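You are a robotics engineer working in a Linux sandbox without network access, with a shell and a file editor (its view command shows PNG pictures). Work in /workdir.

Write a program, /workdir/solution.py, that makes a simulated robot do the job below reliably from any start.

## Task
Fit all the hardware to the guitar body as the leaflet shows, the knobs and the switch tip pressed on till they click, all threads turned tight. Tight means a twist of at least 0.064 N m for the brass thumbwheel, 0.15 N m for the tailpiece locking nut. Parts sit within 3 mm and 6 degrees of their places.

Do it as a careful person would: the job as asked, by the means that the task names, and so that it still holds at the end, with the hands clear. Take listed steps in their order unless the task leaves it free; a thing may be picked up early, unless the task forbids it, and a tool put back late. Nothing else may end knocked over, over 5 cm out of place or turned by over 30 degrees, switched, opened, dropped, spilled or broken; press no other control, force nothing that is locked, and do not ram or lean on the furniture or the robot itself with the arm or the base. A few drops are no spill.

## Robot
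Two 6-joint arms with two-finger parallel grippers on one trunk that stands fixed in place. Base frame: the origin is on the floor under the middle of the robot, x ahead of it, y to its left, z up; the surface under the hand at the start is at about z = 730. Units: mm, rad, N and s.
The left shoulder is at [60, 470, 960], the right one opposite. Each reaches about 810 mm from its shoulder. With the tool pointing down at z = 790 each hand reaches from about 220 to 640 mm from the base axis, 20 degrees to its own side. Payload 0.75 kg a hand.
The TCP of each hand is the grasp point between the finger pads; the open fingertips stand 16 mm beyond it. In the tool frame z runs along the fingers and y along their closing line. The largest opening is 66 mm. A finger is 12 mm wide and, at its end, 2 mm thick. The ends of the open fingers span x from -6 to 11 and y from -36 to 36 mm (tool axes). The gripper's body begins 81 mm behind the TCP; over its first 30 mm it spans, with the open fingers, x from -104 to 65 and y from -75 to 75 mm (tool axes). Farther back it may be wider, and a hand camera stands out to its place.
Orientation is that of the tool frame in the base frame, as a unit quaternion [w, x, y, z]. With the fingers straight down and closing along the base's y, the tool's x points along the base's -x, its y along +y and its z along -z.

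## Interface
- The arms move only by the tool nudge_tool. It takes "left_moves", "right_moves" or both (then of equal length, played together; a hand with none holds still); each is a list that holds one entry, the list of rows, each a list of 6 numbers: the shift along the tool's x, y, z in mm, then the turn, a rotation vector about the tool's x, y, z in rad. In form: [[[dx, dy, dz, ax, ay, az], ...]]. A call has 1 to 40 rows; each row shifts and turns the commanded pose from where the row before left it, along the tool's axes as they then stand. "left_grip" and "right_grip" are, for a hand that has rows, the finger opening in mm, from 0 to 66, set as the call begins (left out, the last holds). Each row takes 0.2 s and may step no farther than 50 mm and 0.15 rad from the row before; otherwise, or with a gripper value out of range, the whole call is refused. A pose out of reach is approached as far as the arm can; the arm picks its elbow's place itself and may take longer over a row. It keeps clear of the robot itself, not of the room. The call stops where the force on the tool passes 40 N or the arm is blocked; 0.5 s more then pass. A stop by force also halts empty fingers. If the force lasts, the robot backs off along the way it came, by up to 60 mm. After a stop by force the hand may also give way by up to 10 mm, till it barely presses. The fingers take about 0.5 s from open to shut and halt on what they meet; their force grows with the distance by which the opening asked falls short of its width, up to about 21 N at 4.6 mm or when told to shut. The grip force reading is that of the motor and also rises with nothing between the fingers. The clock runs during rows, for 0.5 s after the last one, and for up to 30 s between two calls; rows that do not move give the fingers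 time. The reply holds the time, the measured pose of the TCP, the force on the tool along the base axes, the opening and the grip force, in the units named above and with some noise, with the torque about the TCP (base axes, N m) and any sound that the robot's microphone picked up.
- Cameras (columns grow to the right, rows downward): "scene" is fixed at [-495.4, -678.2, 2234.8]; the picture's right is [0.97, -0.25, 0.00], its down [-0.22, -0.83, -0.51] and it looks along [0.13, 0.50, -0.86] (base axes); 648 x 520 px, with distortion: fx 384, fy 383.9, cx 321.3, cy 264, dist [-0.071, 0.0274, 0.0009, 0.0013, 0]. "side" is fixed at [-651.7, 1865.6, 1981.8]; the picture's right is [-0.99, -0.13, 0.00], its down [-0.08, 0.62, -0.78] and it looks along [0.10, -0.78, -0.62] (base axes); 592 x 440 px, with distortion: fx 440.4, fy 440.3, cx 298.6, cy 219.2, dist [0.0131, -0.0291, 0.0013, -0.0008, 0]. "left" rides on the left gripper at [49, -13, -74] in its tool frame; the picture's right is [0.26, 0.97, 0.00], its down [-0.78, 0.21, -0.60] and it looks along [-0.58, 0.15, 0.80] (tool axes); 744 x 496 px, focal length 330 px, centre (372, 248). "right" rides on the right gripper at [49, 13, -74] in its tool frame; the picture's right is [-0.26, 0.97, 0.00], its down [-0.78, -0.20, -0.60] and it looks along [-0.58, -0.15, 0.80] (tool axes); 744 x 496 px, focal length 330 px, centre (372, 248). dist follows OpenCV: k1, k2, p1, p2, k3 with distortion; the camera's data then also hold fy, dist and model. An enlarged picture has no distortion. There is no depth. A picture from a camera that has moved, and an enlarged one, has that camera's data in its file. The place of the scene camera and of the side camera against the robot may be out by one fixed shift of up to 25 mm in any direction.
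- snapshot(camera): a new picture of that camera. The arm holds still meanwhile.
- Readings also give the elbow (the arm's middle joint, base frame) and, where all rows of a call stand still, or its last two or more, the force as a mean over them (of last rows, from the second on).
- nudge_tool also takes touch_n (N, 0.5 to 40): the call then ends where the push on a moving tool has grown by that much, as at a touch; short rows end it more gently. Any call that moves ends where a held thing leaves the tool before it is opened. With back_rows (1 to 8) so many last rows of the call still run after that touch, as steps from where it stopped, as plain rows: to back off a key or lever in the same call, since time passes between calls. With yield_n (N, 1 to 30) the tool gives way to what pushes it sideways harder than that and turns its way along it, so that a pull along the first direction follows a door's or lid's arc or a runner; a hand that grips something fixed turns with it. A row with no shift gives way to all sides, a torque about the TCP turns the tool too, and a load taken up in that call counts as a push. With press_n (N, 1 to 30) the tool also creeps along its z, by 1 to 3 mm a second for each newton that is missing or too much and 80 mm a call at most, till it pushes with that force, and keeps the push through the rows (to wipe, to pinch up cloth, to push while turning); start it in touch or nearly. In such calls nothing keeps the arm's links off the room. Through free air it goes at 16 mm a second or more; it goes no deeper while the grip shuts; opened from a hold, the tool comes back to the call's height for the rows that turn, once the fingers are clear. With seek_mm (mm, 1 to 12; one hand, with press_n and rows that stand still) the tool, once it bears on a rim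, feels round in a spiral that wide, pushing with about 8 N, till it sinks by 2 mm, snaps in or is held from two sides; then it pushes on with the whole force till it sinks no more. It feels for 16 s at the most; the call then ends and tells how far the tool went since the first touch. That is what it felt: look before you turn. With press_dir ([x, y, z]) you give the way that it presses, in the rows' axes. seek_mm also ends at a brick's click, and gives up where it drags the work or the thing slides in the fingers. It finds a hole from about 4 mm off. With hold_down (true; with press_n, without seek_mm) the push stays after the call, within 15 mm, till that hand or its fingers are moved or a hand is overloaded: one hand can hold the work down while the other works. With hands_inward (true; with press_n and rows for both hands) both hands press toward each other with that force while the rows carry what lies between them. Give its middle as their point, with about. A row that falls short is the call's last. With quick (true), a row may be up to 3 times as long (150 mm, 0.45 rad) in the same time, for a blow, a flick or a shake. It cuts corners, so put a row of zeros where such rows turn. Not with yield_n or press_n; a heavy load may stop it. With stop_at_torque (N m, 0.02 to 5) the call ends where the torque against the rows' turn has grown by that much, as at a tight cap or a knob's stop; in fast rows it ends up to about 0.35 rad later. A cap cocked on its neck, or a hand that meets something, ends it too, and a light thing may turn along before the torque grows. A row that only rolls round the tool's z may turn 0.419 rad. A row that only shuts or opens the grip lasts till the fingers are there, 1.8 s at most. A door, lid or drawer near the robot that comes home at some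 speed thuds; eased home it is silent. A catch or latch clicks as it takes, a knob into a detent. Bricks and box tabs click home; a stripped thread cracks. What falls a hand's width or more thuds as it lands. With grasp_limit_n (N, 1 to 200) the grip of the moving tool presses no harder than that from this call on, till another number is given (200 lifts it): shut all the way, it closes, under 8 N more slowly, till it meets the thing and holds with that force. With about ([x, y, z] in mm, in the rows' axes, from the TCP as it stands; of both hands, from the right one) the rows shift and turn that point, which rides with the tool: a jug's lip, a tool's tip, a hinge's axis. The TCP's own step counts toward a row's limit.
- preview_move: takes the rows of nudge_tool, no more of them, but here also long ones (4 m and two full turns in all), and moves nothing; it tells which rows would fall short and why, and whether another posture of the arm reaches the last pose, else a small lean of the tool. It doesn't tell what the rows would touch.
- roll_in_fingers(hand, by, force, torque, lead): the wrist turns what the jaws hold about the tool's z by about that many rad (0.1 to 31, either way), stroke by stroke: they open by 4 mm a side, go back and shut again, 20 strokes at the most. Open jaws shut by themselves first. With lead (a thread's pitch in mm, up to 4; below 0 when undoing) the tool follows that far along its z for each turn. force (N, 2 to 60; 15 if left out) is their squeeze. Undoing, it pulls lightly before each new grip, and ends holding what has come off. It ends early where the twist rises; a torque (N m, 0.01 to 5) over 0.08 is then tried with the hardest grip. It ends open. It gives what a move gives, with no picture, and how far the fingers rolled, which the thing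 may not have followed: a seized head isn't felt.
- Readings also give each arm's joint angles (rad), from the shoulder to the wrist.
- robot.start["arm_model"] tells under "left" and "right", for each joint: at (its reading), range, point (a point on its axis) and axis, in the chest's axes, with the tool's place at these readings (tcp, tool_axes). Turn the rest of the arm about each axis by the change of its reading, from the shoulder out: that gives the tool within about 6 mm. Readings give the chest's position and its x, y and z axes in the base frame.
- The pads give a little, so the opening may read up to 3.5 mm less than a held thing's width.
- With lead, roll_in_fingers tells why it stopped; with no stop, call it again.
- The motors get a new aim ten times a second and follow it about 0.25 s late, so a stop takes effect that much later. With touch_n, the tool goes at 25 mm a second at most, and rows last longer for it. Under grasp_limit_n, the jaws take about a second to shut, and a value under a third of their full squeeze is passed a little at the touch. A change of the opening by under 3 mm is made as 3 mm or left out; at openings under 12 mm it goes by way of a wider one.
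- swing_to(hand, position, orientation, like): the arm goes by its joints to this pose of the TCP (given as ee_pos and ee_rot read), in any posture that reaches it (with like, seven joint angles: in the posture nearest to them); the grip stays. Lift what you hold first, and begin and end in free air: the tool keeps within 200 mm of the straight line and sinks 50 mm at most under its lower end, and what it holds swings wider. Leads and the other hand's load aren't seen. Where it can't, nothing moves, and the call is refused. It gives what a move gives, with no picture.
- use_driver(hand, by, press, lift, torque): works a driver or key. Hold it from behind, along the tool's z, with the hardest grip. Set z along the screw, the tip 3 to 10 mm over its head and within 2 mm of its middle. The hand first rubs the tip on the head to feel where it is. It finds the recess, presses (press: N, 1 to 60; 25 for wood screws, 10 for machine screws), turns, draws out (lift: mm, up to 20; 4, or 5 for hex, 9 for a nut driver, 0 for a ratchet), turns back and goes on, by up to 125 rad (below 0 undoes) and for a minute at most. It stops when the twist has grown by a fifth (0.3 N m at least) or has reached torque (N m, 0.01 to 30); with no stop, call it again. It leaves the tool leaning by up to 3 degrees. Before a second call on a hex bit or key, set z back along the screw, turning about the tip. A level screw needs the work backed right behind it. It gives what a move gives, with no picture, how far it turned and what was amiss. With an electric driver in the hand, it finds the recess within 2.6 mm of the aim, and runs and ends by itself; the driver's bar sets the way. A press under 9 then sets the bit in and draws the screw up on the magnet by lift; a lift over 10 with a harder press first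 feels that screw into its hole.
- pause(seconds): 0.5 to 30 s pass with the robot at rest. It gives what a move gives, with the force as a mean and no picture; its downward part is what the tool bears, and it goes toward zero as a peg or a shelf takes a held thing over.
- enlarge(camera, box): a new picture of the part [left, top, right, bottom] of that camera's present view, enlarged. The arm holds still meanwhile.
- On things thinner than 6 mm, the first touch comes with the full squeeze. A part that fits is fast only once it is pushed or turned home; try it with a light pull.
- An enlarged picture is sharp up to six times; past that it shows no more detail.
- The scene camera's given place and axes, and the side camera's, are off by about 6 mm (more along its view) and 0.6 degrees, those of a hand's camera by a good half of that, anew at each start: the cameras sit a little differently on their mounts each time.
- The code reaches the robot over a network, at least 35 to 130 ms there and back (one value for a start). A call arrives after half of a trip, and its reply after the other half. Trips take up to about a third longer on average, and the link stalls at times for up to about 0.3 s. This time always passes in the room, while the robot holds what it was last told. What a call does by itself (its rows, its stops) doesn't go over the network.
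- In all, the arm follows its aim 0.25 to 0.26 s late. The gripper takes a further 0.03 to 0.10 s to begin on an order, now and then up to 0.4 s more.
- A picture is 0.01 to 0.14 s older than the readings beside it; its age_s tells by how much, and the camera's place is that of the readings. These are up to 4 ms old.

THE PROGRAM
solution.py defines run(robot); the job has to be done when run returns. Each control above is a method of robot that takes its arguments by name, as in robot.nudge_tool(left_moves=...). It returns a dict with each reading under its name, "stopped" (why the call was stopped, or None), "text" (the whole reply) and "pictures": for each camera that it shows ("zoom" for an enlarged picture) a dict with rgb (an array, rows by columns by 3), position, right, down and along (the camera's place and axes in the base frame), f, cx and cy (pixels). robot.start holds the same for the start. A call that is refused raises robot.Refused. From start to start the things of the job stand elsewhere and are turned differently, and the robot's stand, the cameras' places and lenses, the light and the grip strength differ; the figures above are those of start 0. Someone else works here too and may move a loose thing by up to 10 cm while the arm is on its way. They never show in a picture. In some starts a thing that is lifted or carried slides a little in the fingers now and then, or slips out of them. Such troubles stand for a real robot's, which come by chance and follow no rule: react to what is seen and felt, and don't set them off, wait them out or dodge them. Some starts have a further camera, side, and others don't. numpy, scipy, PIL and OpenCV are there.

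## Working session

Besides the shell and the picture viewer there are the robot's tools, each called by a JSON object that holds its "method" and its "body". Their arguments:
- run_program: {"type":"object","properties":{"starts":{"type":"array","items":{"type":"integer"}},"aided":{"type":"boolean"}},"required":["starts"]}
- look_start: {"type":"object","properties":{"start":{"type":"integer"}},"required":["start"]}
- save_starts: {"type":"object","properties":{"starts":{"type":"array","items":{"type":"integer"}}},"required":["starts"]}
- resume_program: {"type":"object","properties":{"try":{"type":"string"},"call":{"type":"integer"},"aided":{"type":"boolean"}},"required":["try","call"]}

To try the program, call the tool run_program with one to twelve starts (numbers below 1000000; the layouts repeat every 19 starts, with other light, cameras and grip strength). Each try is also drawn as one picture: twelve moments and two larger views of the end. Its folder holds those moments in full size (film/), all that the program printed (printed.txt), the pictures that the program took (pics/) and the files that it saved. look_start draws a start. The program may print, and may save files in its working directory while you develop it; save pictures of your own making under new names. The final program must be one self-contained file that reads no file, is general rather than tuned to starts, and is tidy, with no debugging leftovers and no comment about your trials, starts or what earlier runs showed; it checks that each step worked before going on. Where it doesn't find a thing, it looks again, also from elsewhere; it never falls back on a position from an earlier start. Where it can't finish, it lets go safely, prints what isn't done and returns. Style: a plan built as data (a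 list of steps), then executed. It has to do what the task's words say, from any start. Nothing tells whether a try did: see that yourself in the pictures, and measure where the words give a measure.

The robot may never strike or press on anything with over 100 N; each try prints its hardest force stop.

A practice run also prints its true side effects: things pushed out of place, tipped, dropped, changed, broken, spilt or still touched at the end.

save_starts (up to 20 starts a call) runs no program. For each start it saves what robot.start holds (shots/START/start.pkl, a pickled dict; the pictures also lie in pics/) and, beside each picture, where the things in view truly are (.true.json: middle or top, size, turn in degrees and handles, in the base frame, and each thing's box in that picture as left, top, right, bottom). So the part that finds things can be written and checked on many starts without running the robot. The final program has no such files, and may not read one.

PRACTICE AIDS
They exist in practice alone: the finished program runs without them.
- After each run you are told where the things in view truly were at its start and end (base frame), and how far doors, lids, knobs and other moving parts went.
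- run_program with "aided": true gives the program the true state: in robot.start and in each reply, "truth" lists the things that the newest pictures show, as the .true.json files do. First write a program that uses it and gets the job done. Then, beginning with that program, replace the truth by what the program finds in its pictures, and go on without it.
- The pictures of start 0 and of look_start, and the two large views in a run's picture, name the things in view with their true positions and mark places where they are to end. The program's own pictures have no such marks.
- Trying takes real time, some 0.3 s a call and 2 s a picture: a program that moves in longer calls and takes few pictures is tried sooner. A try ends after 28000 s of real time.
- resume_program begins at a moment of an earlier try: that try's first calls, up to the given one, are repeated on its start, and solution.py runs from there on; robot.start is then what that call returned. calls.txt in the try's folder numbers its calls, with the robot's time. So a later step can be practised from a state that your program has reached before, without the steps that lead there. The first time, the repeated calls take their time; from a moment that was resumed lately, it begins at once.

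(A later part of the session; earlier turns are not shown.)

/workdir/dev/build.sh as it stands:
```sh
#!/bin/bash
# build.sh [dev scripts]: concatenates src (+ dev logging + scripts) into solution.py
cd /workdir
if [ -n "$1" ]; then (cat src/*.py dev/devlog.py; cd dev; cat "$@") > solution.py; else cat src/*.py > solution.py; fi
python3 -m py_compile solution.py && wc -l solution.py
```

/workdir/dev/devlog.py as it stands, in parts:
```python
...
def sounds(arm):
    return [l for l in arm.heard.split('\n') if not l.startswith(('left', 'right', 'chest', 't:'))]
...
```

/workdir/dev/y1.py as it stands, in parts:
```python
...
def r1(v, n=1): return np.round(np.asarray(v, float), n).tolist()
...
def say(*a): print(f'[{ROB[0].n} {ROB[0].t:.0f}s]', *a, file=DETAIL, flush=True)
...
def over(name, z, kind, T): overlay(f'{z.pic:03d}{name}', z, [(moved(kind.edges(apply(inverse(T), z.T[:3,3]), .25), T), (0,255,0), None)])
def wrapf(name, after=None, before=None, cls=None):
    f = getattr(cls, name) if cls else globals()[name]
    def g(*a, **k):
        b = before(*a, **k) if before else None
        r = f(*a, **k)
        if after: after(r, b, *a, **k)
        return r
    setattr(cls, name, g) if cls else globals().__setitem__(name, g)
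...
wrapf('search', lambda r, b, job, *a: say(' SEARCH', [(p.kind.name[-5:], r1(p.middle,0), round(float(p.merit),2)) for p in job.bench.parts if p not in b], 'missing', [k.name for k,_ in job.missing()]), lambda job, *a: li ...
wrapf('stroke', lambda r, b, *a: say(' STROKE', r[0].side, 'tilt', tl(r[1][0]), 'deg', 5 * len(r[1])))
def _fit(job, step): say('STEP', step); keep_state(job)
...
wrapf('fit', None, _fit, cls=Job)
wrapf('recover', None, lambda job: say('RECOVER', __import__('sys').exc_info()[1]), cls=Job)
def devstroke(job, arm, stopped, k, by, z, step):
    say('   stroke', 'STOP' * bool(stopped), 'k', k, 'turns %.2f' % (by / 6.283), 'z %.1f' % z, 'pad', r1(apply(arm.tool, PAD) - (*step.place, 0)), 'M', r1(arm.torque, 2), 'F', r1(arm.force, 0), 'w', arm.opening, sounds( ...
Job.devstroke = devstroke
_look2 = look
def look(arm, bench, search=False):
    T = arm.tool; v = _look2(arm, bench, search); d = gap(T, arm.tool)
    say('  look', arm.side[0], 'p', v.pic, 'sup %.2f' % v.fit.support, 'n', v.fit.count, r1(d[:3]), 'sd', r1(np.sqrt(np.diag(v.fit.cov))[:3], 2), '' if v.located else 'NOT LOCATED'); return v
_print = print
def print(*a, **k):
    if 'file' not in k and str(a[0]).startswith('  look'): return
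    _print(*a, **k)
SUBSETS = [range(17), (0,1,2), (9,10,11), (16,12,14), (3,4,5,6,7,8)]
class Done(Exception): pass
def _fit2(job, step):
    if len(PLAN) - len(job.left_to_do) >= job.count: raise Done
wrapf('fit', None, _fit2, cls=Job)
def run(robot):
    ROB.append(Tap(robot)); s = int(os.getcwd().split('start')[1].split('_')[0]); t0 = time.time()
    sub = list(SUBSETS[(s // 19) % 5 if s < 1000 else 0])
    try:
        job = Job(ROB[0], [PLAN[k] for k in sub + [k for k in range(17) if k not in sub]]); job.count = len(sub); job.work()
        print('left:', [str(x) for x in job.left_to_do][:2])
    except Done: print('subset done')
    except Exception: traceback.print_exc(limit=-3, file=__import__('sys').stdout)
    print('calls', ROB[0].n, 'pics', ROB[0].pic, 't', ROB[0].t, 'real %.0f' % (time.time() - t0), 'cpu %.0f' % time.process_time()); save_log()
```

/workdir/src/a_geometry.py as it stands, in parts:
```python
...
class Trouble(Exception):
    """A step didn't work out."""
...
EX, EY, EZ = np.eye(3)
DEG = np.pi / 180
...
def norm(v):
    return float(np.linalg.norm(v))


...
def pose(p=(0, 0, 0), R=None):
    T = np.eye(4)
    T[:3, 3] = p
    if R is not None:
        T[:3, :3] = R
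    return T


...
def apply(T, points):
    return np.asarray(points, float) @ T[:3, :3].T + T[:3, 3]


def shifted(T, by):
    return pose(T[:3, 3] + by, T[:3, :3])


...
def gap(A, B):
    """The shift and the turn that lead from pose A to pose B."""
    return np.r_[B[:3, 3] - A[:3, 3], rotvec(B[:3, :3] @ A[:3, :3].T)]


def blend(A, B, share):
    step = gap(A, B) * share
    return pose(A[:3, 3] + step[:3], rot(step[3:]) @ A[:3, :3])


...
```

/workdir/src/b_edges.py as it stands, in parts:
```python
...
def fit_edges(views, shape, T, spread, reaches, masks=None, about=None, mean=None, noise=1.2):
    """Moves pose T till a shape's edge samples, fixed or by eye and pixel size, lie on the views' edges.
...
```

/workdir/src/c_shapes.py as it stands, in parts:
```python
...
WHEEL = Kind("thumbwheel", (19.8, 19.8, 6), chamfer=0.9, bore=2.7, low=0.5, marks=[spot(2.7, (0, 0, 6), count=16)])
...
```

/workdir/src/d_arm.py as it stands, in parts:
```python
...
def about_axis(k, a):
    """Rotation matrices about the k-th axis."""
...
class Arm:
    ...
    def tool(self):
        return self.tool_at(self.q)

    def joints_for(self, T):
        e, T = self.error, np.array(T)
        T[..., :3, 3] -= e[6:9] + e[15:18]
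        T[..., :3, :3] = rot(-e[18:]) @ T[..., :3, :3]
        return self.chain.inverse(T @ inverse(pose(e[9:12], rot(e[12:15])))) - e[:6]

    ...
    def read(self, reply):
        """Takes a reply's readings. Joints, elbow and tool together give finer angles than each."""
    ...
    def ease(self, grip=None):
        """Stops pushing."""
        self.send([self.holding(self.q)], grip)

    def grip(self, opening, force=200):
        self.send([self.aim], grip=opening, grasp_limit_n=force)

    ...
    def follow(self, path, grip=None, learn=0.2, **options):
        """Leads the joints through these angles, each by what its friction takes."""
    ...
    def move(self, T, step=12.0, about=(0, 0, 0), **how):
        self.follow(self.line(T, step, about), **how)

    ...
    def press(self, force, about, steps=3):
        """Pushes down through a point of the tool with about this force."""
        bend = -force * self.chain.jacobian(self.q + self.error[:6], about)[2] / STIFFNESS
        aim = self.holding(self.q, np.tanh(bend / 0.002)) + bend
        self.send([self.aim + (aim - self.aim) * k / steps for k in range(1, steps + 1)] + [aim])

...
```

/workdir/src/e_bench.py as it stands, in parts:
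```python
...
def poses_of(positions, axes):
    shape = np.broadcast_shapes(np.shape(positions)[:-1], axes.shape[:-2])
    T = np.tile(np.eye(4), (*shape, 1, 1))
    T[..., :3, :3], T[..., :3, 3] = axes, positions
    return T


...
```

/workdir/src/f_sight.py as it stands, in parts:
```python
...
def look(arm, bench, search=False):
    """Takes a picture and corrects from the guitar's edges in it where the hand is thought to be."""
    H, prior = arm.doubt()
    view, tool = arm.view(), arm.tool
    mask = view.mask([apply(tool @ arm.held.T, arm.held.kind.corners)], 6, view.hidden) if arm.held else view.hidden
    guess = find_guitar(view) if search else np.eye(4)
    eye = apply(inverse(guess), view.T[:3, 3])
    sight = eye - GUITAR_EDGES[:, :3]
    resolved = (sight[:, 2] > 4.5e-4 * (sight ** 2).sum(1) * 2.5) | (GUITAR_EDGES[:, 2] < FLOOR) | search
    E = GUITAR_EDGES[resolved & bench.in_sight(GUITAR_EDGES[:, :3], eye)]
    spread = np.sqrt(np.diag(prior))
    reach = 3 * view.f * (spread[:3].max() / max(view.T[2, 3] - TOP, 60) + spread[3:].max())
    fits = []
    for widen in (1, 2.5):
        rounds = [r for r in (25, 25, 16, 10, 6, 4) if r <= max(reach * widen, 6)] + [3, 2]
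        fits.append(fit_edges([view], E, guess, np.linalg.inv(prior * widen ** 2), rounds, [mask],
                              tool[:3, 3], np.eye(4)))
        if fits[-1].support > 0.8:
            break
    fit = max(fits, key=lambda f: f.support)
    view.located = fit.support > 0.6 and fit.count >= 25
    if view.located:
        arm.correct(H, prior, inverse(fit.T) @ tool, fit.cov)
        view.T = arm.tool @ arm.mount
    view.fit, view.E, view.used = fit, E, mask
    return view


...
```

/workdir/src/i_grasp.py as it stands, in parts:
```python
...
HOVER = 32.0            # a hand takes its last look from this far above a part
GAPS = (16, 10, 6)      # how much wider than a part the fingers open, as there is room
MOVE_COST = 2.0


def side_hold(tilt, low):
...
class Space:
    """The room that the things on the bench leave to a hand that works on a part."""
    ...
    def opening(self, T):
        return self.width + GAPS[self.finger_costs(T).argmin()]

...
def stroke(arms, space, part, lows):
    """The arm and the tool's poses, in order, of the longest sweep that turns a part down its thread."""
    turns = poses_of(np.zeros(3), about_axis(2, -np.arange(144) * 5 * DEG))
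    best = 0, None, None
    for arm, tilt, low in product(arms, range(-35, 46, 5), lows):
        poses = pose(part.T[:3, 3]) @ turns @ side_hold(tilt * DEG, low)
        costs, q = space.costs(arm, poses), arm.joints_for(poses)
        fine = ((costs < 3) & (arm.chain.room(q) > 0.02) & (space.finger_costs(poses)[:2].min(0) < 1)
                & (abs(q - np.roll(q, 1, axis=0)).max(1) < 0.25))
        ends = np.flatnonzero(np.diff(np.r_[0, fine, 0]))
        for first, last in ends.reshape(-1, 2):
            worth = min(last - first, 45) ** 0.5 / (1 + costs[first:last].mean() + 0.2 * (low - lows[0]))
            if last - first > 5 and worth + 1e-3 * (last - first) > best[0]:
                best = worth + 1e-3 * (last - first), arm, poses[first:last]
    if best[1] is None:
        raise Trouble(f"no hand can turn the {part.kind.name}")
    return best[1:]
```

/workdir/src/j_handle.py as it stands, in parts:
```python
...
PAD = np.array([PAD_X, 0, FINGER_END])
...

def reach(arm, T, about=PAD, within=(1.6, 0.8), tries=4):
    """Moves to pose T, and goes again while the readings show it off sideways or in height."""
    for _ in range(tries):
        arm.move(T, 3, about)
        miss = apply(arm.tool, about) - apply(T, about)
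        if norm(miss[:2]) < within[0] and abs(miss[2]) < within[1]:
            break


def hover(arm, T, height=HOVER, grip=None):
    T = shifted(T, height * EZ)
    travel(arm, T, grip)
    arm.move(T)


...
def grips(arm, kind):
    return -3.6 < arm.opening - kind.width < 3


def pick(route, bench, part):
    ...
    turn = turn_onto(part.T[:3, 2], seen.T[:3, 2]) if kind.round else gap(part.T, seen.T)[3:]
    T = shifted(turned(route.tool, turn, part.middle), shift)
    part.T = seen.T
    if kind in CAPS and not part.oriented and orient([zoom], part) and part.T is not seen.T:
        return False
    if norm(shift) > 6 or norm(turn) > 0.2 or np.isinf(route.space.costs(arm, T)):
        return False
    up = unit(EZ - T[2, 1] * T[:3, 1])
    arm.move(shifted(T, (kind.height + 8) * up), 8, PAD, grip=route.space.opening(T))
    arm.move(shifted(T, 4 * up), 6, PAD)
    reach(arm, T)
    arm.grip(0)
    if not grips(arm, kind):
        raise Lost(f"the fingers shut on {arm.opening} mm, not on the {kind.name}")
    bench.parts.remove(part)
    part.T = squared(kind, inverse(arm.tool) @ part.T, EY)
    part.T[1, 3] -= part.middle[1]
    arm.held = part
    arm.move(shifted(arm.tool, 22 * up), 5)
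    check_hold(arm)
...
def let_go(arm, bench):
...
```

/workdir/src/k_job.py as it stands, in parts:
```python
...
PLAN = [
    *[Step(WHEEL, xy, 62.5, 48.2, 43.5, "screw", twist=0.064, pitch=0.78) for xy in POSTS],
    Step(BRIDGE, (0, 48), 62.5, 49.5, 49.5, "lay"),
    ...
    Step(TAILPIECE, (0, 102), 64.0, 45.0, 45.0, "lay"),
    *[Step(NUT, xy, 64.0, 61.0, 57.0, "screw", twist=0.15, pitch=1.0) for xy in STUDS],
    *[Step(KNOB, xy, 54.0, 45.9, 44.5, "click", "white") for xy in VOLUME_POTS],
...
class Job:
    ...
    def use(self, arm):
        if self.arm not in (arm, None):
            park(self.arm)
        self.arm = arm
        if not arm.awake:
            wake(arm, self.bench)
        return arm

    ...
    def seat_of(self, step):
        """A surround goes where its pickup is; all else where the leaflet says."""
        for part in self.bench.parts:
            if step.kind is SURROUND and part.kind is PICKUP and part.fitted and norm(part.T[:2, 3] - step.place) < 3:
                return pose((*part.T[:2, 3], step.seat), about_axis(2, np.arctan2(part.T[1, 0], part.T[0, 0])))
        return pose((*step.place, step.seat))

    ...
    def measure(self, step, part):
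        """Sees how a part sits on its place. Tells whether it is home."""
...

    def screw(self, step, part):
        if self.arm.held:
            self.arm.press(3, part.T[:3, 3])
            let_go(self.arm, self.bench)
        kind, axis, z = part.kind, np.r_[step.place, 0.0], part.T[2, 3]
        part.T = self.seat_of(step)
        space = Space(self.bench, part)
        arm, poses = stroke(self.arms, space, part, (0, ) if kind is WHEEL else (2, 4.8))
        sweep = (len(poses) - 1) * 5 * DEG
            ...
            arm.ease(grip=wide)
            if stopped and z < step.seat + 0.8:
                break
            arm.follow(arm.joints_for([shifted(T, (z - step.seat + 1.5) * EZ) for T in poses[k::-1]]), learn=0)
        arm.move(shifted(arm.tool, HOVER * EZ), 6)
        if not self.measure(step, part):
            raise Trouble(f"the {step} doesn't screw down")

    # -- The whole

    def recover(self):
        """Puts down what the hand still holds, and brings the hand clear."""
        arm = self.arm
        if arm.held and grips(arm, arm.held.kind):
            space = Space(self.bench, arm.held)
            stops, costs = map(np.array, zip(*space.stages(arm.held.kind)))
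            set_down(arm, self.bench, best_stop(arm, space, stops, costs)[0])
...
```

```bash
cd /workdir; python3 - <<'E'
import re
def sub(f,a,b,n=1):
    s=open('src/'+f).read(); assert s.count(a)>=1,(f,a); open('src/'+f,'w').write(s.replace(a,b) if n==0 else s.replace(a,b,n))
sub('f_sight.py',"4.5e-4 * (sight ** 2).sum(1) * 2.5","(sight ** 2).sum(1) / 900")
sub('i_grasp.py',"""    turns = poses_of(np.zeros(3), about_axis(2, -np.arange(144) * 5 * DEG))""","""    turns = poses_of(np.zeros(3), about_axis(2, -np.arange(0, 4 * np.pi, NOTCH)))""")
sub('i_grasp.py',"""axis=0)).max(1) < 0.25))""","""axis=0)).max(1) < 0.35))""")
sub('i_grasp.py',"""            worth = min(last - first, 45) ** 0.5""","""            worth = min(last - first, 30) ** 0.5""")
sub('i_grasp.py',"""if last - first > 5 and""","""if last - first > 4 and""")
sub('i_grasp.py',"""MOVE_COST = 2.0
""","""MOVE_COST = 2.0
NOTCH = 7.5 * DEG       # a stroke goes in such steps
""")
sub('j_handle.py',"""    arm.move(shifted(T, (kind.height + 8) * up), 8, PAD, grip=route.space.opening(T))
    arm.move(shifted(T, 4 * up), 6, PAD)
    reach(arm, T)
""","""    reach(arm, shifted(T, (kind.height + 6) * up), within=(2.5, 4), grip=route.space.opening(T))
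    descend(arm, T, up)
""")
sub('j_handle.py',"""def reach(arm, T, about=PAD, within=(1.6, 0.8), tries=4):
    \"\"\"Moves to pose T, and goes again while the readings show it off sideways or in height.\"\"\"
    for _ in range(tries):
        arm.move(T, 3, about)
        miss = apply(arm.tool, about) - apply(T, about)
        if norm(miss[:2]) < within[0] and abs(miss[2]) < within[1]:
            break
""","""def reach(arm, T, about=PAD, within=(1.6, 0.8), grip=None):
    \"\"\"Moves to pose T, and goes again while the readings show it off sideways or in height.\"\"\"
    for _ in range(4):
        arm.move(T, 5, about, grip=grip)
        miss = apply(arm.tool, about) - apply(T, about)
        if norm(miss[:2]) < within[0] and abs(miss[2]) < within[1]:
            break
    return miss


def descend(arm, T, up=EZ):
    \"\"\"Brings the open fingers down round a part to pose T, in steps, so as not to bear on anything.\"\"\"
    height = (apply(arm.tool, PAD) - apply(T, PAD)) @ up
    for h in np.linspace(height, 3, int(height / 9) + 2)[1:]:
        arm.move(shifted(T, h * up), 6, PAD, learn=0.1)
        if (apply(arm.tool, PAD) - apply(T, PAD)) @ up > h + 5:
            raise Trouble("the fingers meet something on their way down")
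    if reach(arm, T)[2] > 3.5:
        raise Trouble("the fingers don't get down")
""")
s=open('src/k_job.py').read()
a=s.index("    def screw(self"); b=s.index("    # -- The whole")
s=s[:a]+'''    def gauge(self, step, z):
        """Looks how high a part stands on its thread, where it is thought to be at height z."""
        view = look(self.arm, self.bench)
        fits = [fit_edges([view], step.kind.edges, pose((*step.place, h)), [0.3, 0.3, 3, 0.01, 0.01, 0.01], (6, 4, 3, 2))
                for h in (z, z + 3, z - 3)]
        fit = max(fits, key=lambda f: f.support + 0.05 * (f is fits[0]))
        self.dev = view, fit
        return max(fit.T[2, 3], step.seat) if fit.support > 0.45 else z

    def screw(self, step, part):
        """Turns a part down stroke by stroke, till it is on its seat and resists the twist asked for."""
        if self.arm.held:
            self.arm.press(3, part.T[:3, 3])
            let_go(self.arm, self.bench)
        part.T = self.seat_of(step)
        space = Space(self.bench, part)
        arm, poses = stroke(self.arms, space, part, (0,) if part.kind is WHEEL else (2, 4.8))
        wide, z = min(space.opening(T) for T in poses), step.loose

        def at(T, height):
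            return shifted(T, (max(height, step.seat) - step.seat) * EZ)

        hover(self.use(arm), at(poses[0], z), 14, grip=wide)
        z, turns, unseen, stops = self.gauge(step, z), 0, 0, 0
        while stops < 2:
            if turns > 12 or (stops and z > step.seat + 1.5):
                raise Trouble(f"the {step} doesn't screw down")
            descend(arm, at(poses[0], z - 0.5))
            arm.grip(0)
            if not grips(arm, part.kind):
                raise Trouble(f"the fingers shut on {arm.opening} mm, not on the {step}")
            if stops:
                sweep = [blend(poses[0], poses[4], k / 12) for k in range(1, 13)]
                twist = step.twist + 0.05
            else:
                sweep, twist = poses[1:], 0.08
            path = [at(T, z - 0.5 - step.pitch * (k + 1) * NOTCH / (2 * np.pi)) for k, T in enumerate(sweep)]
            stopped = arm.follow(arm.joints_for(path), learn=0, stop_at_torque=twist)
            k = int(np.argmin([norm(gap(arm.tool, T)[3:]) for T in poses]))
            turn = k * NOTCH / (2 * np.pi)
            z, turns, unseen = z - step.pitch * turn, turns + turn + 0.05, unseen + turn
            stops = (stops + 1) * stopped
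            self.devstroke(arm, stopped, k, turns, z, step)
            arm.ease(grip=wide)
            arm.follow(arm.joints_for([at(T, z + 1.5) for T in poses[k::-1]]), learn=0)
            if stopped or unseen > 1.3:
                z, unseen = self.gauge(step, z), 0
        self.devprobe(arm, poses, at, z, wide)
        arm.move(shifted(arm.tool, HOVER * EZ), 6)
        if not self.measure(step, part):
            raise Trouble(f"the {step} doesn't screw down")

'''+s[b:]
s=s.replace('64.0, 61.0, 57.0, "screw", twist=0.15, pitch=1.0','64.0, 62.0, 57.0, "screw", twist=0.15, pitch=0.75').replace('62.5, 48.2, 43.5','62.5, 48.7, 43.5')
open('src/k_job.py','w').write(s)
s=open('dev/y1.py').read()
s=s.replace("'deg', 5 * len(r[1])","'deg', 7.5 * (len(r[1]) - 1)").replace("(by / 6.283)","by")
s=s.replace("Job.devstroke = devstroke","""Job.devstroke = devstroke
def devprobe(job, arm, poses, at, z, wide):
    if not PROBE: return
    descend(arm, at(poses[0], z - 0.5)); arm.grip(0); out = [round(float(arm.torque @ arm.tool[:3, 2]), 2)]; g = arm.heard.split(arm.side + '_gripper_force:')[1].split()[0]
    for k in range(1, 8):
        arm.follow(arm.joints_for([at(blend(poses[0], poses[2], k / 10), z - 0.5)]), learn=0); out.append(round(float(arm.torque @ arm.tool[:3, 2]), 2))
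    say('   probe', out, 'grip', g, sounds(arm)[:2]); arm.ease(grip=wide)
Job.devprobe = devprobe; PROBE = True
def _ga(r, b, job, step, z):
    v, f = job.dev; say('   gauge %.1f -> %.1f' % (z, r), r1(f.T[:3,3] - (*step.place, 0)), 'sup %.2f' % f.support, 'p', v.pic)
    if f.support < 0.6: over('gauge', v, step.kind, f.T)
wrapf('gauge', _ga, cls=Job)
def _rd(r, b, arm, reply):
    h = reply['text'].partition('heard')[2].split('\\n')[0]
    if h: say('   HEARD', h[:80])
wrapf('read', _rd, cls=Arm)""")
s=s.replace("""wrapf('recover', None, lambda job: say('RECOVER', __import__('sys').exc_info()[1]), cls=Job)""","""class Done(Exception): pass
TROUBLES = []
def _rec(job):
    e = __import__('sys').exc_info()[1]; say('RECOVER', e); TROUBLES.append(e)
    if len(TROUBLES) > MAXT or sum('to be found' in str(t) for t in TROUBLES) > 0: raise Done('guard')
wrapf('recover', None, _rec, cls=Job)
MAXT = 4
def _guard(arm, *a, **k):
    if time.time() - T0 > CAP or os.path.exists('/workdir/STOP'): raise Done('time')
T0, CAP = time.time(), 2400
wrapf('send', None, _guard, cls=Arm)""")
s=s.replace("class Done(Exception): pass\ndef _fit2","def _fit2").replace("except Done: print('subset done')","except Done as e: print('ended', e)")
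s=s.replace("print('calls'","print('rss', __import__('resource').getrusage(0).ru_maxrss // 1024, 'calls'")
open('dev/y1.py','w').write(s)
E
dev/build.sh y1.py; cd dev; export PYTHONPATH=$PYTHONPATH:.; cat pl.py | head -40
```

```text
2104 solution.py
from det import *
import sys
exec([l for l in open('/workdir/dev/c4.py') if l.startswith('C=')][0])
class FR:
    start=S0
def arms_for(s):
    A=[]
    for side in('left','right'):
        a=Arm.__new__(Arm);a.side=side;a.chain=CH[side];a.error=np.zeros(21);a.error[6:9]=-C[s][0],-C[s][1],-739;a.q=a.chain.start;a.held=None
        d,L=getlog('021_start3') if not hasattr(arms_for,'L') else (0,arms_for.L);arms_for.L=L
        a.mount=[n[1]['mount'] for n in L if n[0]=='view' and n[1]['side']==side][0];A.append(a)
    return A
def parts_for(s,flip=0):
    g=Bench().heights();P=[]
    for t in TR[s]:
        k=kind_of(t);y=t['yaw']*DEG
        if not k.round: R=about_axis(2,y+np.pi/2)
        elif t['tilt']==90: R=about_axis(2,y+(np.pi/2 if k is NUT else 0)+flip*np.pi)@ON_SIDE
        else: R=np.eye(3)
        T=settled(k,t['c'],R,g)
        if t['tilt']==180: T=T@pose((0,0,k.height),about_axis(0,np.pi))
        P.append(Part(k,T,t['name'][:5] if k is KNOB else ''))
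    return P
ST=[(WHEEL,xy,48.2,43.5,'') for xy in POSTS]+[(BRIDGE,(0,48),49.5,49.5,'')]+[(k,xy,z,z2,'') for k,z,z2 in((SHIM,39.5,26),(PICKUP,33.5,33.5),(SURROUND,42,42)) for xy in CAVITIES]+[(TAILPIECE,(0,102),45,45,'')]+[(NUT,xy,61,57,'') for xy in STUDS]+[(KNOB,xy,44.5,44.5,'white') for xy in VOLUME_POTS]+[(KNOB,xy,44.5,44.5,'black') for xy in TONE_POTS]+[(TIP,SWITCH,48,48,'')]
def tl(T): return int(round(np.degrees(np.arccos(-T[2,2]))*(1 if T[2,0]<0 else -1)))
if __name__=='__main__':
  for s in map(int,sys.argv[2:]):
    A=arms_for(s);b=Bench();b.parts=parts_for(s,int(sys.argv[1]));out=[];t0=time.time()
    for k,xy,z,z2,col in ST:
        c=[p for p in b.parts if p.kind is k and not p.fitted and p.colour==col]
        if not c: continue
        p=c[0];o=k.name.split()[-1][:3]
        try:
            for n in range(5):
                r=Route(A,b,p,pose((*xy,z)));a=r.arm
                if n==0:o+='[%.1f]'%r.cost
                p.T=inverse(r.tool)@p.T;p.T=squared(k,p.T,EY) ;a.held=p;S,home=r.next_stop()
                o+=f" {a.side[0]}{tl(r.tool)}>{tl(S@inverse(p.T))}"+('' if home else f"@{S[0,3]:.0f},{S[1,3]:.0f}{'L' if S[2,2]<.5 else ''}");p.T=S;a.held=None
                if home:break
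            p.T=pose((*xy,z2))
```

```bash
cd /workdir; python3 - <<'E'
def sub(f,a,b,n=1):
    s=open('src/'+f).read(); assert s.count(a)>=1,(f,a); open('src/'+f,'w').write(s.replace(a,b) if n==0 else s.replace(a,b,n))
sub('j_handle.py',"np.linspace(height, 3, int(height / 9) + 2)[1:]","np.linspace(height, 3, int(max(height + 3, 0) / 9) + 1)[1:]")
E
dev/build.sh y1.py
```

```text
2104 solution.py
```

{"method": "run_program", "body": {"starts": [117,119,140,143,159,155,158]}}

```text
start 117: the program ran to its end; ended at 211 s after 90 calls; force stops 0; side effects: body wheel is still touched; picture: runs/026_start117/film.png
truly, at the start (base frame, mm): maple pickup shim middle [419.0, -261.0, 743.0], turned 123.0 degrees; nickel pickup middle [540.0, -258.0, 749.0], turned -90.0 degrees; pickup surround middle [650.0, -258.0, 750.0], turned -90.0 degrees; maple pickup shim middle [428.0, -351.0, 743.0], turned -32.0 degrees; nickel pickup middle [540.0, -334.0, 749.0], turned -90.0 degrees; pickup surround middle [650.0, -334.0, 750.0], turned -90.0 degrees; six-saddle bridge middle [632.0, 290.0, 752.0], turned 0.0 degrees; tailpiece bar middle [678.0, 290.0, 754.0], turned 0.0 degrees; brass thumbwheel middle [582.0, 340.0, 749.0], turned 90.0 degrees; tailpiece locking nut middle [530.0, 328.0, 745.0], turned 90.0 degrees; brass thumbwheel middle [582.0, 288.0, 749.0], turned 90.0 degrees; tailpiece locking nut middle [530.0, 276.0, 745.0], turned 90.0 degrees; white volume knob middle [369.0, 193.0, 742.0], turned -102.0 degrees; white volume knob middle [420.0, 255.0, 746.0], turned -18.0 degrees; black tone knob middle [472.0, 234.0, 746.0], turned 132.0 degrees; black tone knob middle [487.0, 388.0, 737.0], turned 178.0 degrees
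truly, at the end (base frame, mm): maple pickup shim middle [419.0, -261.0, 743.0], turned 123.0 degrees; nickel pickup middle [540.0, -258.0, 749.0], turned -90.0 degrees; pickup surround middle [650.0, -258.0, 750.0], turned -90.0 degrees; maple pickup shim middle [428.0, -351.0, 743.0], turned -32.0 degrees; nickel pickup middle [540.0, -334.0, 749.0], turned -90.0 degrees; pickup surround middle [650.0, -334.0, 750.0], turned -90.0 degrees; six-saddle bridge middle [632.0, 290.0, 752.0], turned 0.0 degrees; tailpiece bar middle [678.0, 290.0, 754.0], turned 0.0 degrees; tailpiece locking nut middle [530.0, 328.0, 745.0], turned 90.0 degrees; brass thumbwheel middle [512.0, 48.0, 790.0], turned 12.0 degrees; tailpiece locking nut middle [530.0, 276.0, 745.0], turned 90.0 degrees; white volume knob middle [369.0, 193.0, 742.0], turned -102.0 degrees; white volume knob middle [420.0, 255.0, 746.0], turned -18.0 degrees; black tone knob middle [472.0, 234.0, 746.0], turned 132.0 degrees; black tone knob middle [487.0, 388.0, 737.0], turned 178.0 degrees; sunburst guitar body middle [549.0, 0.0, 771.0], turned -90.0 degrees
truly, parts that move: mailer left inner wall turns from 90 (shut) to 0 (open) degrees: -0 at the start, -0 to -0 on the way, -0 at the end; mailer front wall turns from 90 (shut) to 0 (open) degrees: 0 at the start, 0 to 0 on the way, 0 at the end; mailer left front ear turns from 90 (shut) to 0 (open) degrees: -0 at the start, -0 to -0 on the way, -0 at the end; mailer left outer wall turns from 90 (shut) to 0 (open) degrees: -0 at the start, -0 to -0 on the way, -0 at the end
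Traceback (most recent call last):
  File "solution.py", line 2026, in g
    r = f(*a, **k)
  File "solution.py", line 1781, in fit
    getattr(self, step.fasten)(step, part)
    ~~~~~~~~~~~~~~~~~~~~~~~~~~^^^^^^^^^^^^
  File "solution.py", line 1904, in screw
    stops = (stops + 1) * stopped
            ~~~~~~~~~~~~^~~~~~~~~
TypeError: unsupported operand type(s) for *: 'int' and 'NoneType'
rss 200 calls 90 pics 31 t 211.0 real 245 cpu 33

start 119: the program ran to its end; ended at 233 s after 98 calls; force stops 0; side effects: body wheel is still touched; picture: runs/026_start119/film.png
truly, at the start (base frame, mm): maple pickup shim middle [389.0, -308.0, 743.0], turned -90.0 degrees; nickel pickup middle [490.0, -308.0, 749.0], turned -90.0 degrees; pickup surround middle [600.0, -308.0, 750.0], turned -90.0 degrees; maple pickup shim middle [339.0, -414.0, 743.0], turned 78.0 degrees; nickel pickup middle [628.0, -453.0, 740.0], turned -93.0 degrees; pickup surround middle [600.0, -384.0, 750.0], turned -90.0 degrees; six-saddle bridge middle [582.0, 240.0, 752.0], turned 0.0 degrees; tailpiece bar middle [628.0, 240.0, 754.0], turned 0.0 degrees; brass thumbwheel middle [532.0, 290.0, 749.0], turned 90.0 degrees; tailpiece locking nut middle [484.0, 335.0, 739.0], turned -1.0 degrees; brass thumbwheel middle [532.0, 238.0, 749.0], turned 90.0 degrees; tailpiece locking nut middle [480.0, 226.0, 745.0], turned 90.0 degrees; white volume knob middle [331.0, 310.0, 746.0], turned -176.0 degrees; white volume knob middle [403.0, 286.0, 746.0], turned 119.0 degrees; black tone knob middle [414.0, 336.0, 737.0], turned -79.0 degrees; black tone knob middle [334.0, 218.0, 746.0], turned 56.0 degrees
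truly, at the end (base frame, mm): maple pickup shim middle [389.0, -308.0, 743.0], turned -90.0 degrees; nickel pickup middle [490.0, -308.0, 749.0], turned -90.0 degrees; pickup surround middle [600.0, -308.0, 750.0], turned -90.0 degrees; maple pickup shim middle [339.0, -414.0, 743.0], turned 78.0 degrees; nickel pickup middle [628.0, -453.0, 740.0], turned -93.0 degrees; pickup surround middle [600.0, -384.0, 750.0], turned -90.0 degrees; six-saddle bridge middle [582.0, 240.0, 752.0], turned 0.0 degrees; tailpiece bar middle [628.0, 240.0, 754.0], turned 0.0 degrees; brass thumbwheel middle [532.0, 290.0, 749.0], turned 90.0 degrees; brass thumbwheel middle [462.0, -2.0, 790.0], turned -12.0 degrees; tailpiece locking nut middle [480.0, 226.0, 745.0], turned 90.0 degrees; white volume knob middle [331.0, 310.0, 746.0], turned -176.0 degrees; white volume knob middle [403.0, 286.0, 746.0], turned 119.0 degrees; black tone knob middle [414.0, 336.0, 737.0], turned -79.0 degrees; black tone knob middle [334.0, 218.0, 746.0], turned 56.0 degrees; sunburst guitar body middle [499.0, -50.0, 771.0], turned -90.0 degrees
truly, parts that move: mailer left inner wall turns from 90 (shut) to 0 (open) degrees: -0 at the start, -0 to -0 on the way, -0 at the end; mailer left outer wall turns from 90 (shut) to 0 (open) degrees: -0 at the start, -0 to -0 on the way, -0 at the end
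Traceback (most recent call last):
  File "solution.py", line 2026, in g
    r = f(*a, **k)
  File "solution.py", line 1781, in fit
    getattr(self, step.fasten)(step, part)
    ~~~~~~~~~~~~~~~~~~~~~~~~~~^^^^^^^^^^^^
  File "solution.py", line 1904, in screw
    stops = (stops + 1) * stopped
            ~~~~~~~~~~~~^~~~~~~~~
TypeError: unsupported operand type(s) for *: 'int' and 'NoneType'
rss 201 calls 98 pics 34 t 232.8 real 263 cpu 33

start 140: the program ran to its end; ended at 248 s after 117 calls; force stops 0; side effects: body lock is still touched; picture: runs/026_start140/film.png
truly, at the start (base frame, mm): maple pickup shim middle [451.0, -140.0, 743.0], turned 79.0 degrees; nickel pickup middle [460.0, -302.0, 740.0], turned -82.0 degrees; pickup surround middle [550.0, -158.0, 750.0], turned -90.0 degrees; maple pickup shim middle [339.0, -188.0, 743.0], turned 170.0 degrees; nickel pickup middle [440.0, -234.0, 749.0], turned -90.0 degrees; pickup surround middle [550.0, -234.0, 750.0], turned -90.0 degrees; six-saddle bridge middle [532.0, 390.0, 752.0], turned 0.0 degrees; tailpiece bar middle [578.0, 390.0, 754.0], turned 0.0 degrees; brass thumbwheel middle [482.0, 440.0, 749.0], turned 90.0 degrees; tailpiece locking nut middle [440.0, 486.0, 739.0], turned 2.0 degrees; brass thumbwheel middle [482.0, 388.0, 749.0], turned 90.0 degrees; tailpiece locking nut middle [430.0, 405.0, 745.0], turned 69.0 degrees; white volume knob middle [371.0, 336.0, 746.0], turned -138.0 degrees; white volume knob middle [285.0, 399.0, 746.0], turned 143.0 degrees; black tone knob middle [270.0, 154.0, 742.0], turned -17.0 degrees; black tone knob middle [317.0, 329.0, 746.0], turned 69.0 degrees
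truly, at the end (base frame, mm): maple pickup shim middle [451.0, -140.0, 743.0], turned 79.0 degrees; nickel pickup middle [460.0, -302.0, 740.0], turned -82.0 degrees; pickup surround middle [550.0, -158.0, 750.0], turned -90.0 degrees; maple pickup shim middle [339.0, -188.0, 743.0], turned 170.0 degrees; nickel pickup middle [440.0, -234.0, 749.0], turned -90.0 degrees; pickup surround middle [550.0, -234.0, 750.0], turned -90.0 degrees; six-saddle bridge middle [532.0, 390.0, 752.0], turned 0.0 degrees; tailpiece bar middle [449.0, 201.0, 792.0], turned -90.0 degrees; tailpiece locking nut middle [408.0, 202.0, 807.0], turned 15.0 degrees; white volume knob middle [371.0, 336.0, 746.0], turned -138.0 degrees; white volume knob middle [285.0, 399.0, 746.0], turned 143.0 degrees; black tone knob middle [270.0, 154.0, 742.0], turned -17.0 degrees; black tone knob middle [317.0, 329.0, 746.0], turned 69.0 degrees; sunburst guitar body middle [449.0, 100.0, 771.0], turned -90.0 degrees; teal job board middle [444.0, 100.0, 740.0], turned -90.0 degrees; pickup carton middle [454.0, 405.0, 535.0], turned -90.0 degrees
Traceback (most recent call last):
  File "solution.py", line 2026, in g
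    r = f(*a, **k)
  File "solution.py", line 1781, in fit
    getattr(self, step.fasten)(step, part)
    ~~~~~~~~~~~~~~~~~~~~~~~~~~^^^^^^^^^^^^
  File "solution.py", line 1904, in screw
    stops = (stops + 1) * stopped
            ~~~~~~~~~~~~^~~~~~~~~
TypeError: unsupported operand type(s) for *: 'int' and 'NoneType'
rss 202 calls 117 pics 39 t 248.0 real 299 cpu 33

start 143: the program ran to its end; ended at 269 s after 129 calls; force stops 0; side effects: body lock is still touched; picture: runs/026_start143/film.png
truly, at the start (base frame, mm): maple pickup shim middle [339.0, -208.0, 743.0], turned -90.0 degrees; nickel pickup middle [440.0, -208.0, 749.0], turned -90.0 degrees; pickup surround middle [550.0, -208.0, 750.0], turned -90.0 degrees; maple pickup shim middle [307.0, -315.0, 743.0], turned 167.0 degrees; nickel pickup middle [445.0, -354.0, 740.0], turned 110.0 degrees; pickup surround middle [550.0, -284.0, 750.0], turned -90.0 degrees; six-saddle bridge middle [532.0, 340.0, 752.0], turned 0.0 degrees; tailpiece bar middle [578.0, 340.0, 754.0], turned 0.0 degrees; brass thumbwheel middle [482.0, 390.0, 749.0], turned 90.0 degrees; tailpiece locking nut middle [427.0, 429.0, 740.0], turned 158.0 degrees; brass thumbwheel middle [482.0, 338.0, 749.0], turned 90.0 degrees; tailpiece locking nut middle [430.0, 326.0, 745.0], turned 90.0 degrees; white volume knob middle [346.0, 435.0, 737.0], turned -161.0 degrees; white volume knob middle [265.0, 167.0, 737.0], turned -151.0 degrees; black tone knob middle [280.0, 295.0, 746.0], turned 138.0 degrees; black tone knob middle [267.0, 439.0, 737.0], turned -175.0 degrees
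truly, at the end (base frame, mm): maple pickup shim middle [339.0, -208.0, 743.0], turned -90.0 degrees; nickel pickup middle [440.0, -208.0, 749.0], turned -90.0 degrees; pickup surround middle [550.0, -208.0, 750.0], turned -90.0 degrees; maple pickup shim middle [307.0, -315.0, 743.0], turned 167.0 degrees; nickel pickup middle [445.0, -354.0, 740.0], turned 110.0 degrees; pickup surround middle [550.0, -284.0, 750.0], turned -90.0 degrees; six-saddle bridge middle [532.0, 340.0, 752.0], turned 0.0 degrees; tailpiece bar middle [449.0, 152.0, 792.0], turned -90.0 degrees; tailpiece locking nut middle [408.0, 152.0, 807.0], turned -141.0 degrees; white volume knob middle [265.0, 167.0, 737.0], turned -151.0 degrees; black tone knob middle [280.0, 295.0, 746.0], turned 138.0 degrees; black tone knob middle [267.0, 439.0, 737.0], turned -175.0 degrees; sunburst guitar body middle [449.0, 50.0, 771.0], turned -90.0 degrees; teal job board middle [444.0, 50.0, 740.0], turned -90.0 degrees; yellow power plug middle [543.0, -499.0, 736.0], turned 92.0 degrees; white power plug middle [582.0, -464.0, 736.0], turned 91.0 degrees
Traceback (most recent call last):
  File "solution.py", line 2026, in g
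    r = f(*a, **k)
  File "solution.py", line 1781, in fit
    getattr(self, step.fasten)(step, part)
    ~~~~~~~~~~~~~~~~~~~~~~~~~~^^^^^^^^^^^^
  File "solution.py", line 1904, in screw
    stops = (stops + 1) * stopped
            ~~~~~~~~~~~~^~~~~~~~~
TypeError: unsupported operand type(s) for *: 'int' and 'NoneType'
rss 208 calls 129 pics 44 t 268.7 real 311 cpu 35

start 159: the program ran to its end; ended at 484 s after 258 calls; force stops 1, the hardest at 40 N; side effects: none; picture: runs/026_start159/film.png
truly, at the start (base frame, mm): maple pickup shim middle [451.0, -140.0, 743.0], turned 79.0 degrees; nickel pickup middle [461.0, -302.0, 740.0], turned -82.0 degrees; pickup surround middle [550.0, -158.0, 750.0], turned -90.0 degrees; maple pickup shim middle [339.0, -188.0, 743.0], turned 170.0 degrees; nickel pickup middle [440.0, -234.0, 749.0], turned -90.0 degrees; pickup surround middle [550.0, -234.0, 750.0], turned -90.0 degrees; six-saddle bridge middle [532.0, 390.0, 752.0], turned 0.0 degrees; tailpiece bar middle [578.0, 390.0, 754.0], turned 0.0 degrees; brass thumbwheel middle [482.0, 440.0, 749.0], turned 90.0 degrees; tailpiece locking nut middle [440.0, 486.0, 739.0], turned 2.0 degrees; brass thumbwheel middle [482.0, 388.0, 749.0], turned 90.0 degrees; tailpiece locking nut middle [430.0, 405.0, 745.0], turned 69.0 degrees; white volume knob middle [371.0, 336.0, 746.0], turned -138.0 degrees; white volume knob middle [285.0, 399.0, 746.0], turned 143.0 degrees; black tone knob middle [270.0, 154.0, 742.0], turned -17.0 degrees; black tone knob middle [317.0, 329.0, 746.0], turned 69.0 degrees
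truly, at the end (base frame, mm): maple pickup shim middle [451.0, -140.0, 743.0], turned 79.0 degrees; nickel pickup middle [461.0, -302.0, 740.0], turned -82.0 degrees; pickup surround middle [550.0, -158.0, 750.0], turned -90.0 degrees; maple pickup shim middle [339.0, -188.0, 743.0], turned 170.0 degrees; nickel pickup middle [440.0, -234.0, 749.0], turned -90.0 degrees; pickup surround middle [550.0, -234.0, 750.0], turned -90.0 degrees; six-saddle bridge middle [532.0, 390.0, 752.0], turned 0.0 degrees; tailpiece bar middle [578.0, 390.0, 754.0], turned 0.0 degrees; brass thumbwheel middle [482.0, 440.0, 749.0], turned 90.0 degrees; tailpiece locking nut middle [440.0, 486.0, 739.0], turned 2.0 degrees; brass thumbwheel middle [482.0, 388.0, 749.0], turned 90.0 degrees; tailpiece locking nut middle [430.0, 405.0, 745.0], turned 69.0 degrees; white volume knob middle [371.0, 336.0, 746.0], turned -138.0 degrees; white volume knob middle [285.0, 399.0, 746.0], turned 143.0 degrees; black tone knob middle [270.0, 154.0, 742.0], turned -17.0 degrees; black tone knob middle [317.0, 329.0, 746.0], turned 69.0 degrees
switch tip at (88, -134): the left arm was stopped: stopped in row 4 (left hand): the force on the tool passed its limit at 40 N (the readings are from after the stop); the commanded pose is now the measured one
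switch tip at (88, -134): the switch tip at (88, -134) doesn't click home
switch tip at (88, -134): the switch tip at (88, -134) doesn't click home
switch tip at (88, -134): the switch tip at (88, -134) doesn't click home
switch tip at (88, -134): the switch tip at (88, -134) doesn't click home
ended guard
rss 211 calls 258 pics 84 t 483.8 real 599 cpu 56

start 155: the program ran to its end; ended at 371 s after 193 calls; force stops 0; side effects: none; picture: runs/026_start155/film.png
truly, at the start (base frame, mm): maple pickup shim middle [419.0, -261.0, 743.0], turned 123.0 degrees; nickel pickup middle [540.0, -258.0, 749.0], turned -90.0 degrees; pickup surround middle [650.0, -258.0, 750.0], turned -90.0 degrees; maple pickup shim middle [428.0, -351.0, 743.0], turned -32.0 degrees; nickel pickup middle [540.0, -334.0, 749.0], turned -90.0 degrees; pickup surround middle [650.0, -334.0, 750.0], turned -90.0 degrees; six-saddle bridge middle [632.0, 290.0, 752.0], turned 0.0 degrees; tailpiece bar middle [678.0, 290.0, 754.0], turned 0.0 degrees; brass thumbwheel middle [582.0, 340.0, 749.0], turned 90.0 degrees; tailpiece locking nut middle [530.0, 328.0, 745.0], turned 90.0 degrees; brass thumbwheel middle [582.0, 288.0, 749.0], turned 90.0 degrees; tailpiece locking nut middle [530.0, 276.0, 745.0], turned 90.0 degrees; white volume knob middle [369.0, 193.0, 742.0], turned -102.0 degrees; white volume knob middle [420.0, 255.0, 746.0], turned -18.0 degrees; black tone knob middle [472.0, 234.0, 746.0], turned 132.0 degrees; black tone knob middle [487.0, 388.0, 737.0], turned 178.0 degrees
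truly, at the end (base frame, mm): maple pickup shim middle [419.0, -261.0, 743.0], turned 123.0 degrees; nickel pickup middle [540.0, -258.0, 749.0], turned -90.0 degrees; pickup surround middle [650.0, -258.0, 750.0], turned -90.0 degrees; maple pickup shim middle [428.0, -351.0, 743.0], turned -32.0 degrees; nickel pickup middle [540.0, -334.0, 749.0], turned -90.0 degrees; pickup surround middle [650.0, -334.0, 750.0], turned -90.0 degrees; six-saddle bridge middle [632.0, 290.0, 752.0], turned 0.0 degrees; tailpiece bar middle [678.0, 290.0, 754.0], turned 0.0 degrees; brass thumbwheel middle [582.0, 340.0, 749.0], turned 90.0 degrees; tailpiece locking nut middle [530.0, 328.0, 745.0], turned 90.0 degrees; brass thumbwheel middle [582.0, 288.0, 749.0], turned 90.0 degrees; tailpiece locking nut middle [530.0, 276.0, 745.0], turned 90.0 degrees; white volume knob middle [457.0, 32.0, 791.0], turned -28.0 degrees; white volume knob middle [420.0, 255.0, 746.0], turned -18.0 degrees; black tone knob middle [461.0, 96.0, 791.0], turned -142.0 degrees; black tone knob middle [487.0, 388.0, 737.0], turned 178.0 degrees
truly, parts that move: mailer left front ear turns from 90 (shut) to 0 (open) degrees: -0 at the start, -0 to -0 on the way, -0 at the end; mailer front wall turns from 90 (shut) to 0 (open) degrees: 0 at the start, 0 to 0 on the way, 0 at the end
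switch tip at (88, -134): the switch tip at (88, -134) doesn't click home
ended 
rss 202 calls 193 pics 60 t 370.9 real 426 cpu 40

start 158: the program ran to its end; ended at 496 s after 169 calls; force stops 1, the hardest at 40 N; side effects: none; picture: runs/026_start158/film.png
truly, at the start (base frame, mm): maple pickup shim middle [358.0, -273.0, 743.0], turned 16.0 degrees; nickel pickup middle [453.0, -260.0, 749.0], turned -63.0 degrees; pickup surround middle [550.0, -258.0, 750.0], turned -90.0 degrees; maple pickup shim middle [351.0, -361.0, 743.0], turned -127.0 degrees; nickel pickup middle [451.0, -388.0, 745.0], turned 88.0 degrees; pickup surround middle [550.0, -334.0, 750.0], turned -90.0 degrees; six-saddle bridge middle [532.0, 290.0, 752.0], turned 0.0 degrees; tailpiece bar middle [578.0, 290.0, 754.0], turned 0.0 degrees; brass thumbwheel middle [482.0, 340.0, 749.0], turned 90.0 degrees; tailpiece locking nut middle [443.0, 332.0, 745.0], turned -151.0 degrees; brass thumbwheel middle [482.0, 288.0, 749.0], turned 90.0 degrees; tailpiece locking nut middle [430.0, 276.0, 745.0], turned 90.0 degrees; white volume knob middle [302.0, 340.0, 746.0], turned 71.0 degrees; white volume knob middle [269.0, 215.0, 742.0], turned -98.0 degrees; black tone knob middle [480.0, 387.0, 737.0], turned 93.0 degrees; black tone knob middle [373.0, 388.0, 737.0], turned 63.0 degrees
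truly, at the end (base frame, mm): maple pickup shim middle [358.0, -273.0, 743.0], turned 16.0 degrees; nickel pickup middle [453.0, -260.0, 749.0], turned -63.0 degrees; pickup surround middle [550.0, -258.0, 750.0], turned -90.0 degrees; maple pickup shim middle [351.0, -361.0, 743.0], turned -127.0 degrees; nickel pickup middle [451.0, -388.0, 745.0], turned 88.0 degrees; pickup surround middle [550.0, -334.0, 750.0], turned -90.0 degrees; six-saddle bridge middle [532.0, 290.0, 752.0], turned 0.0 degrees; tailpiece bar middle [578.0, 290.0, 754.0], turned 0.0 degrees; brass thumbwheel middle [482.0, 340.0, 749.0], turned 90.0 degrees; tailpiece locking nut middle [443.0, 332.0, 745.0], turned -151.0 degrees; brass thumbwheel middle [482.0, 288.0, 749.0], turned 90.0 degrees; tailpiece locking nut middle [430.0, 276.0, 745.0], turned 90.0 degrees; white volume knob middle [302.0, 340.0, 746.0], turned 71.0 degrees; white volume knob middle [269.0, 215.0, 742.0], turned -98.0 degrees; black tone knob middle [480.0, 387.0, 737.0], turned 93.0 degrees; black tone knob middle [373.0, 388.0, 737.0], turned 63.0 degrees
truly, parts that move: mailer front wall turns from 90 (shut) to 0 (open) degrees: 0 at the start, 0 to 0 on the way, 0 at the end
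switch tip at (88, -134): the switch tip isn't at [-185.  155.   -1.]
switch tip at (88, -134): the left arm was stopped: stopped in row 3 (left hand): the force on the tool passed its limit at 40 N (the readings are from after the stop); the commanded pose is now the measured one
switch tip at (88, -134): the switch tip isn't at [-185.  156.   -2.]
switch tip at (88, -134): the switch tip isn't at [-185.  156.   -2.]
switch tip at (88, -134): the switch tip isn't at [-185.  155.   -1.]
ended guard
rss 250 calls 169 pics 71 t 495.1 real 473 cpu 107
```

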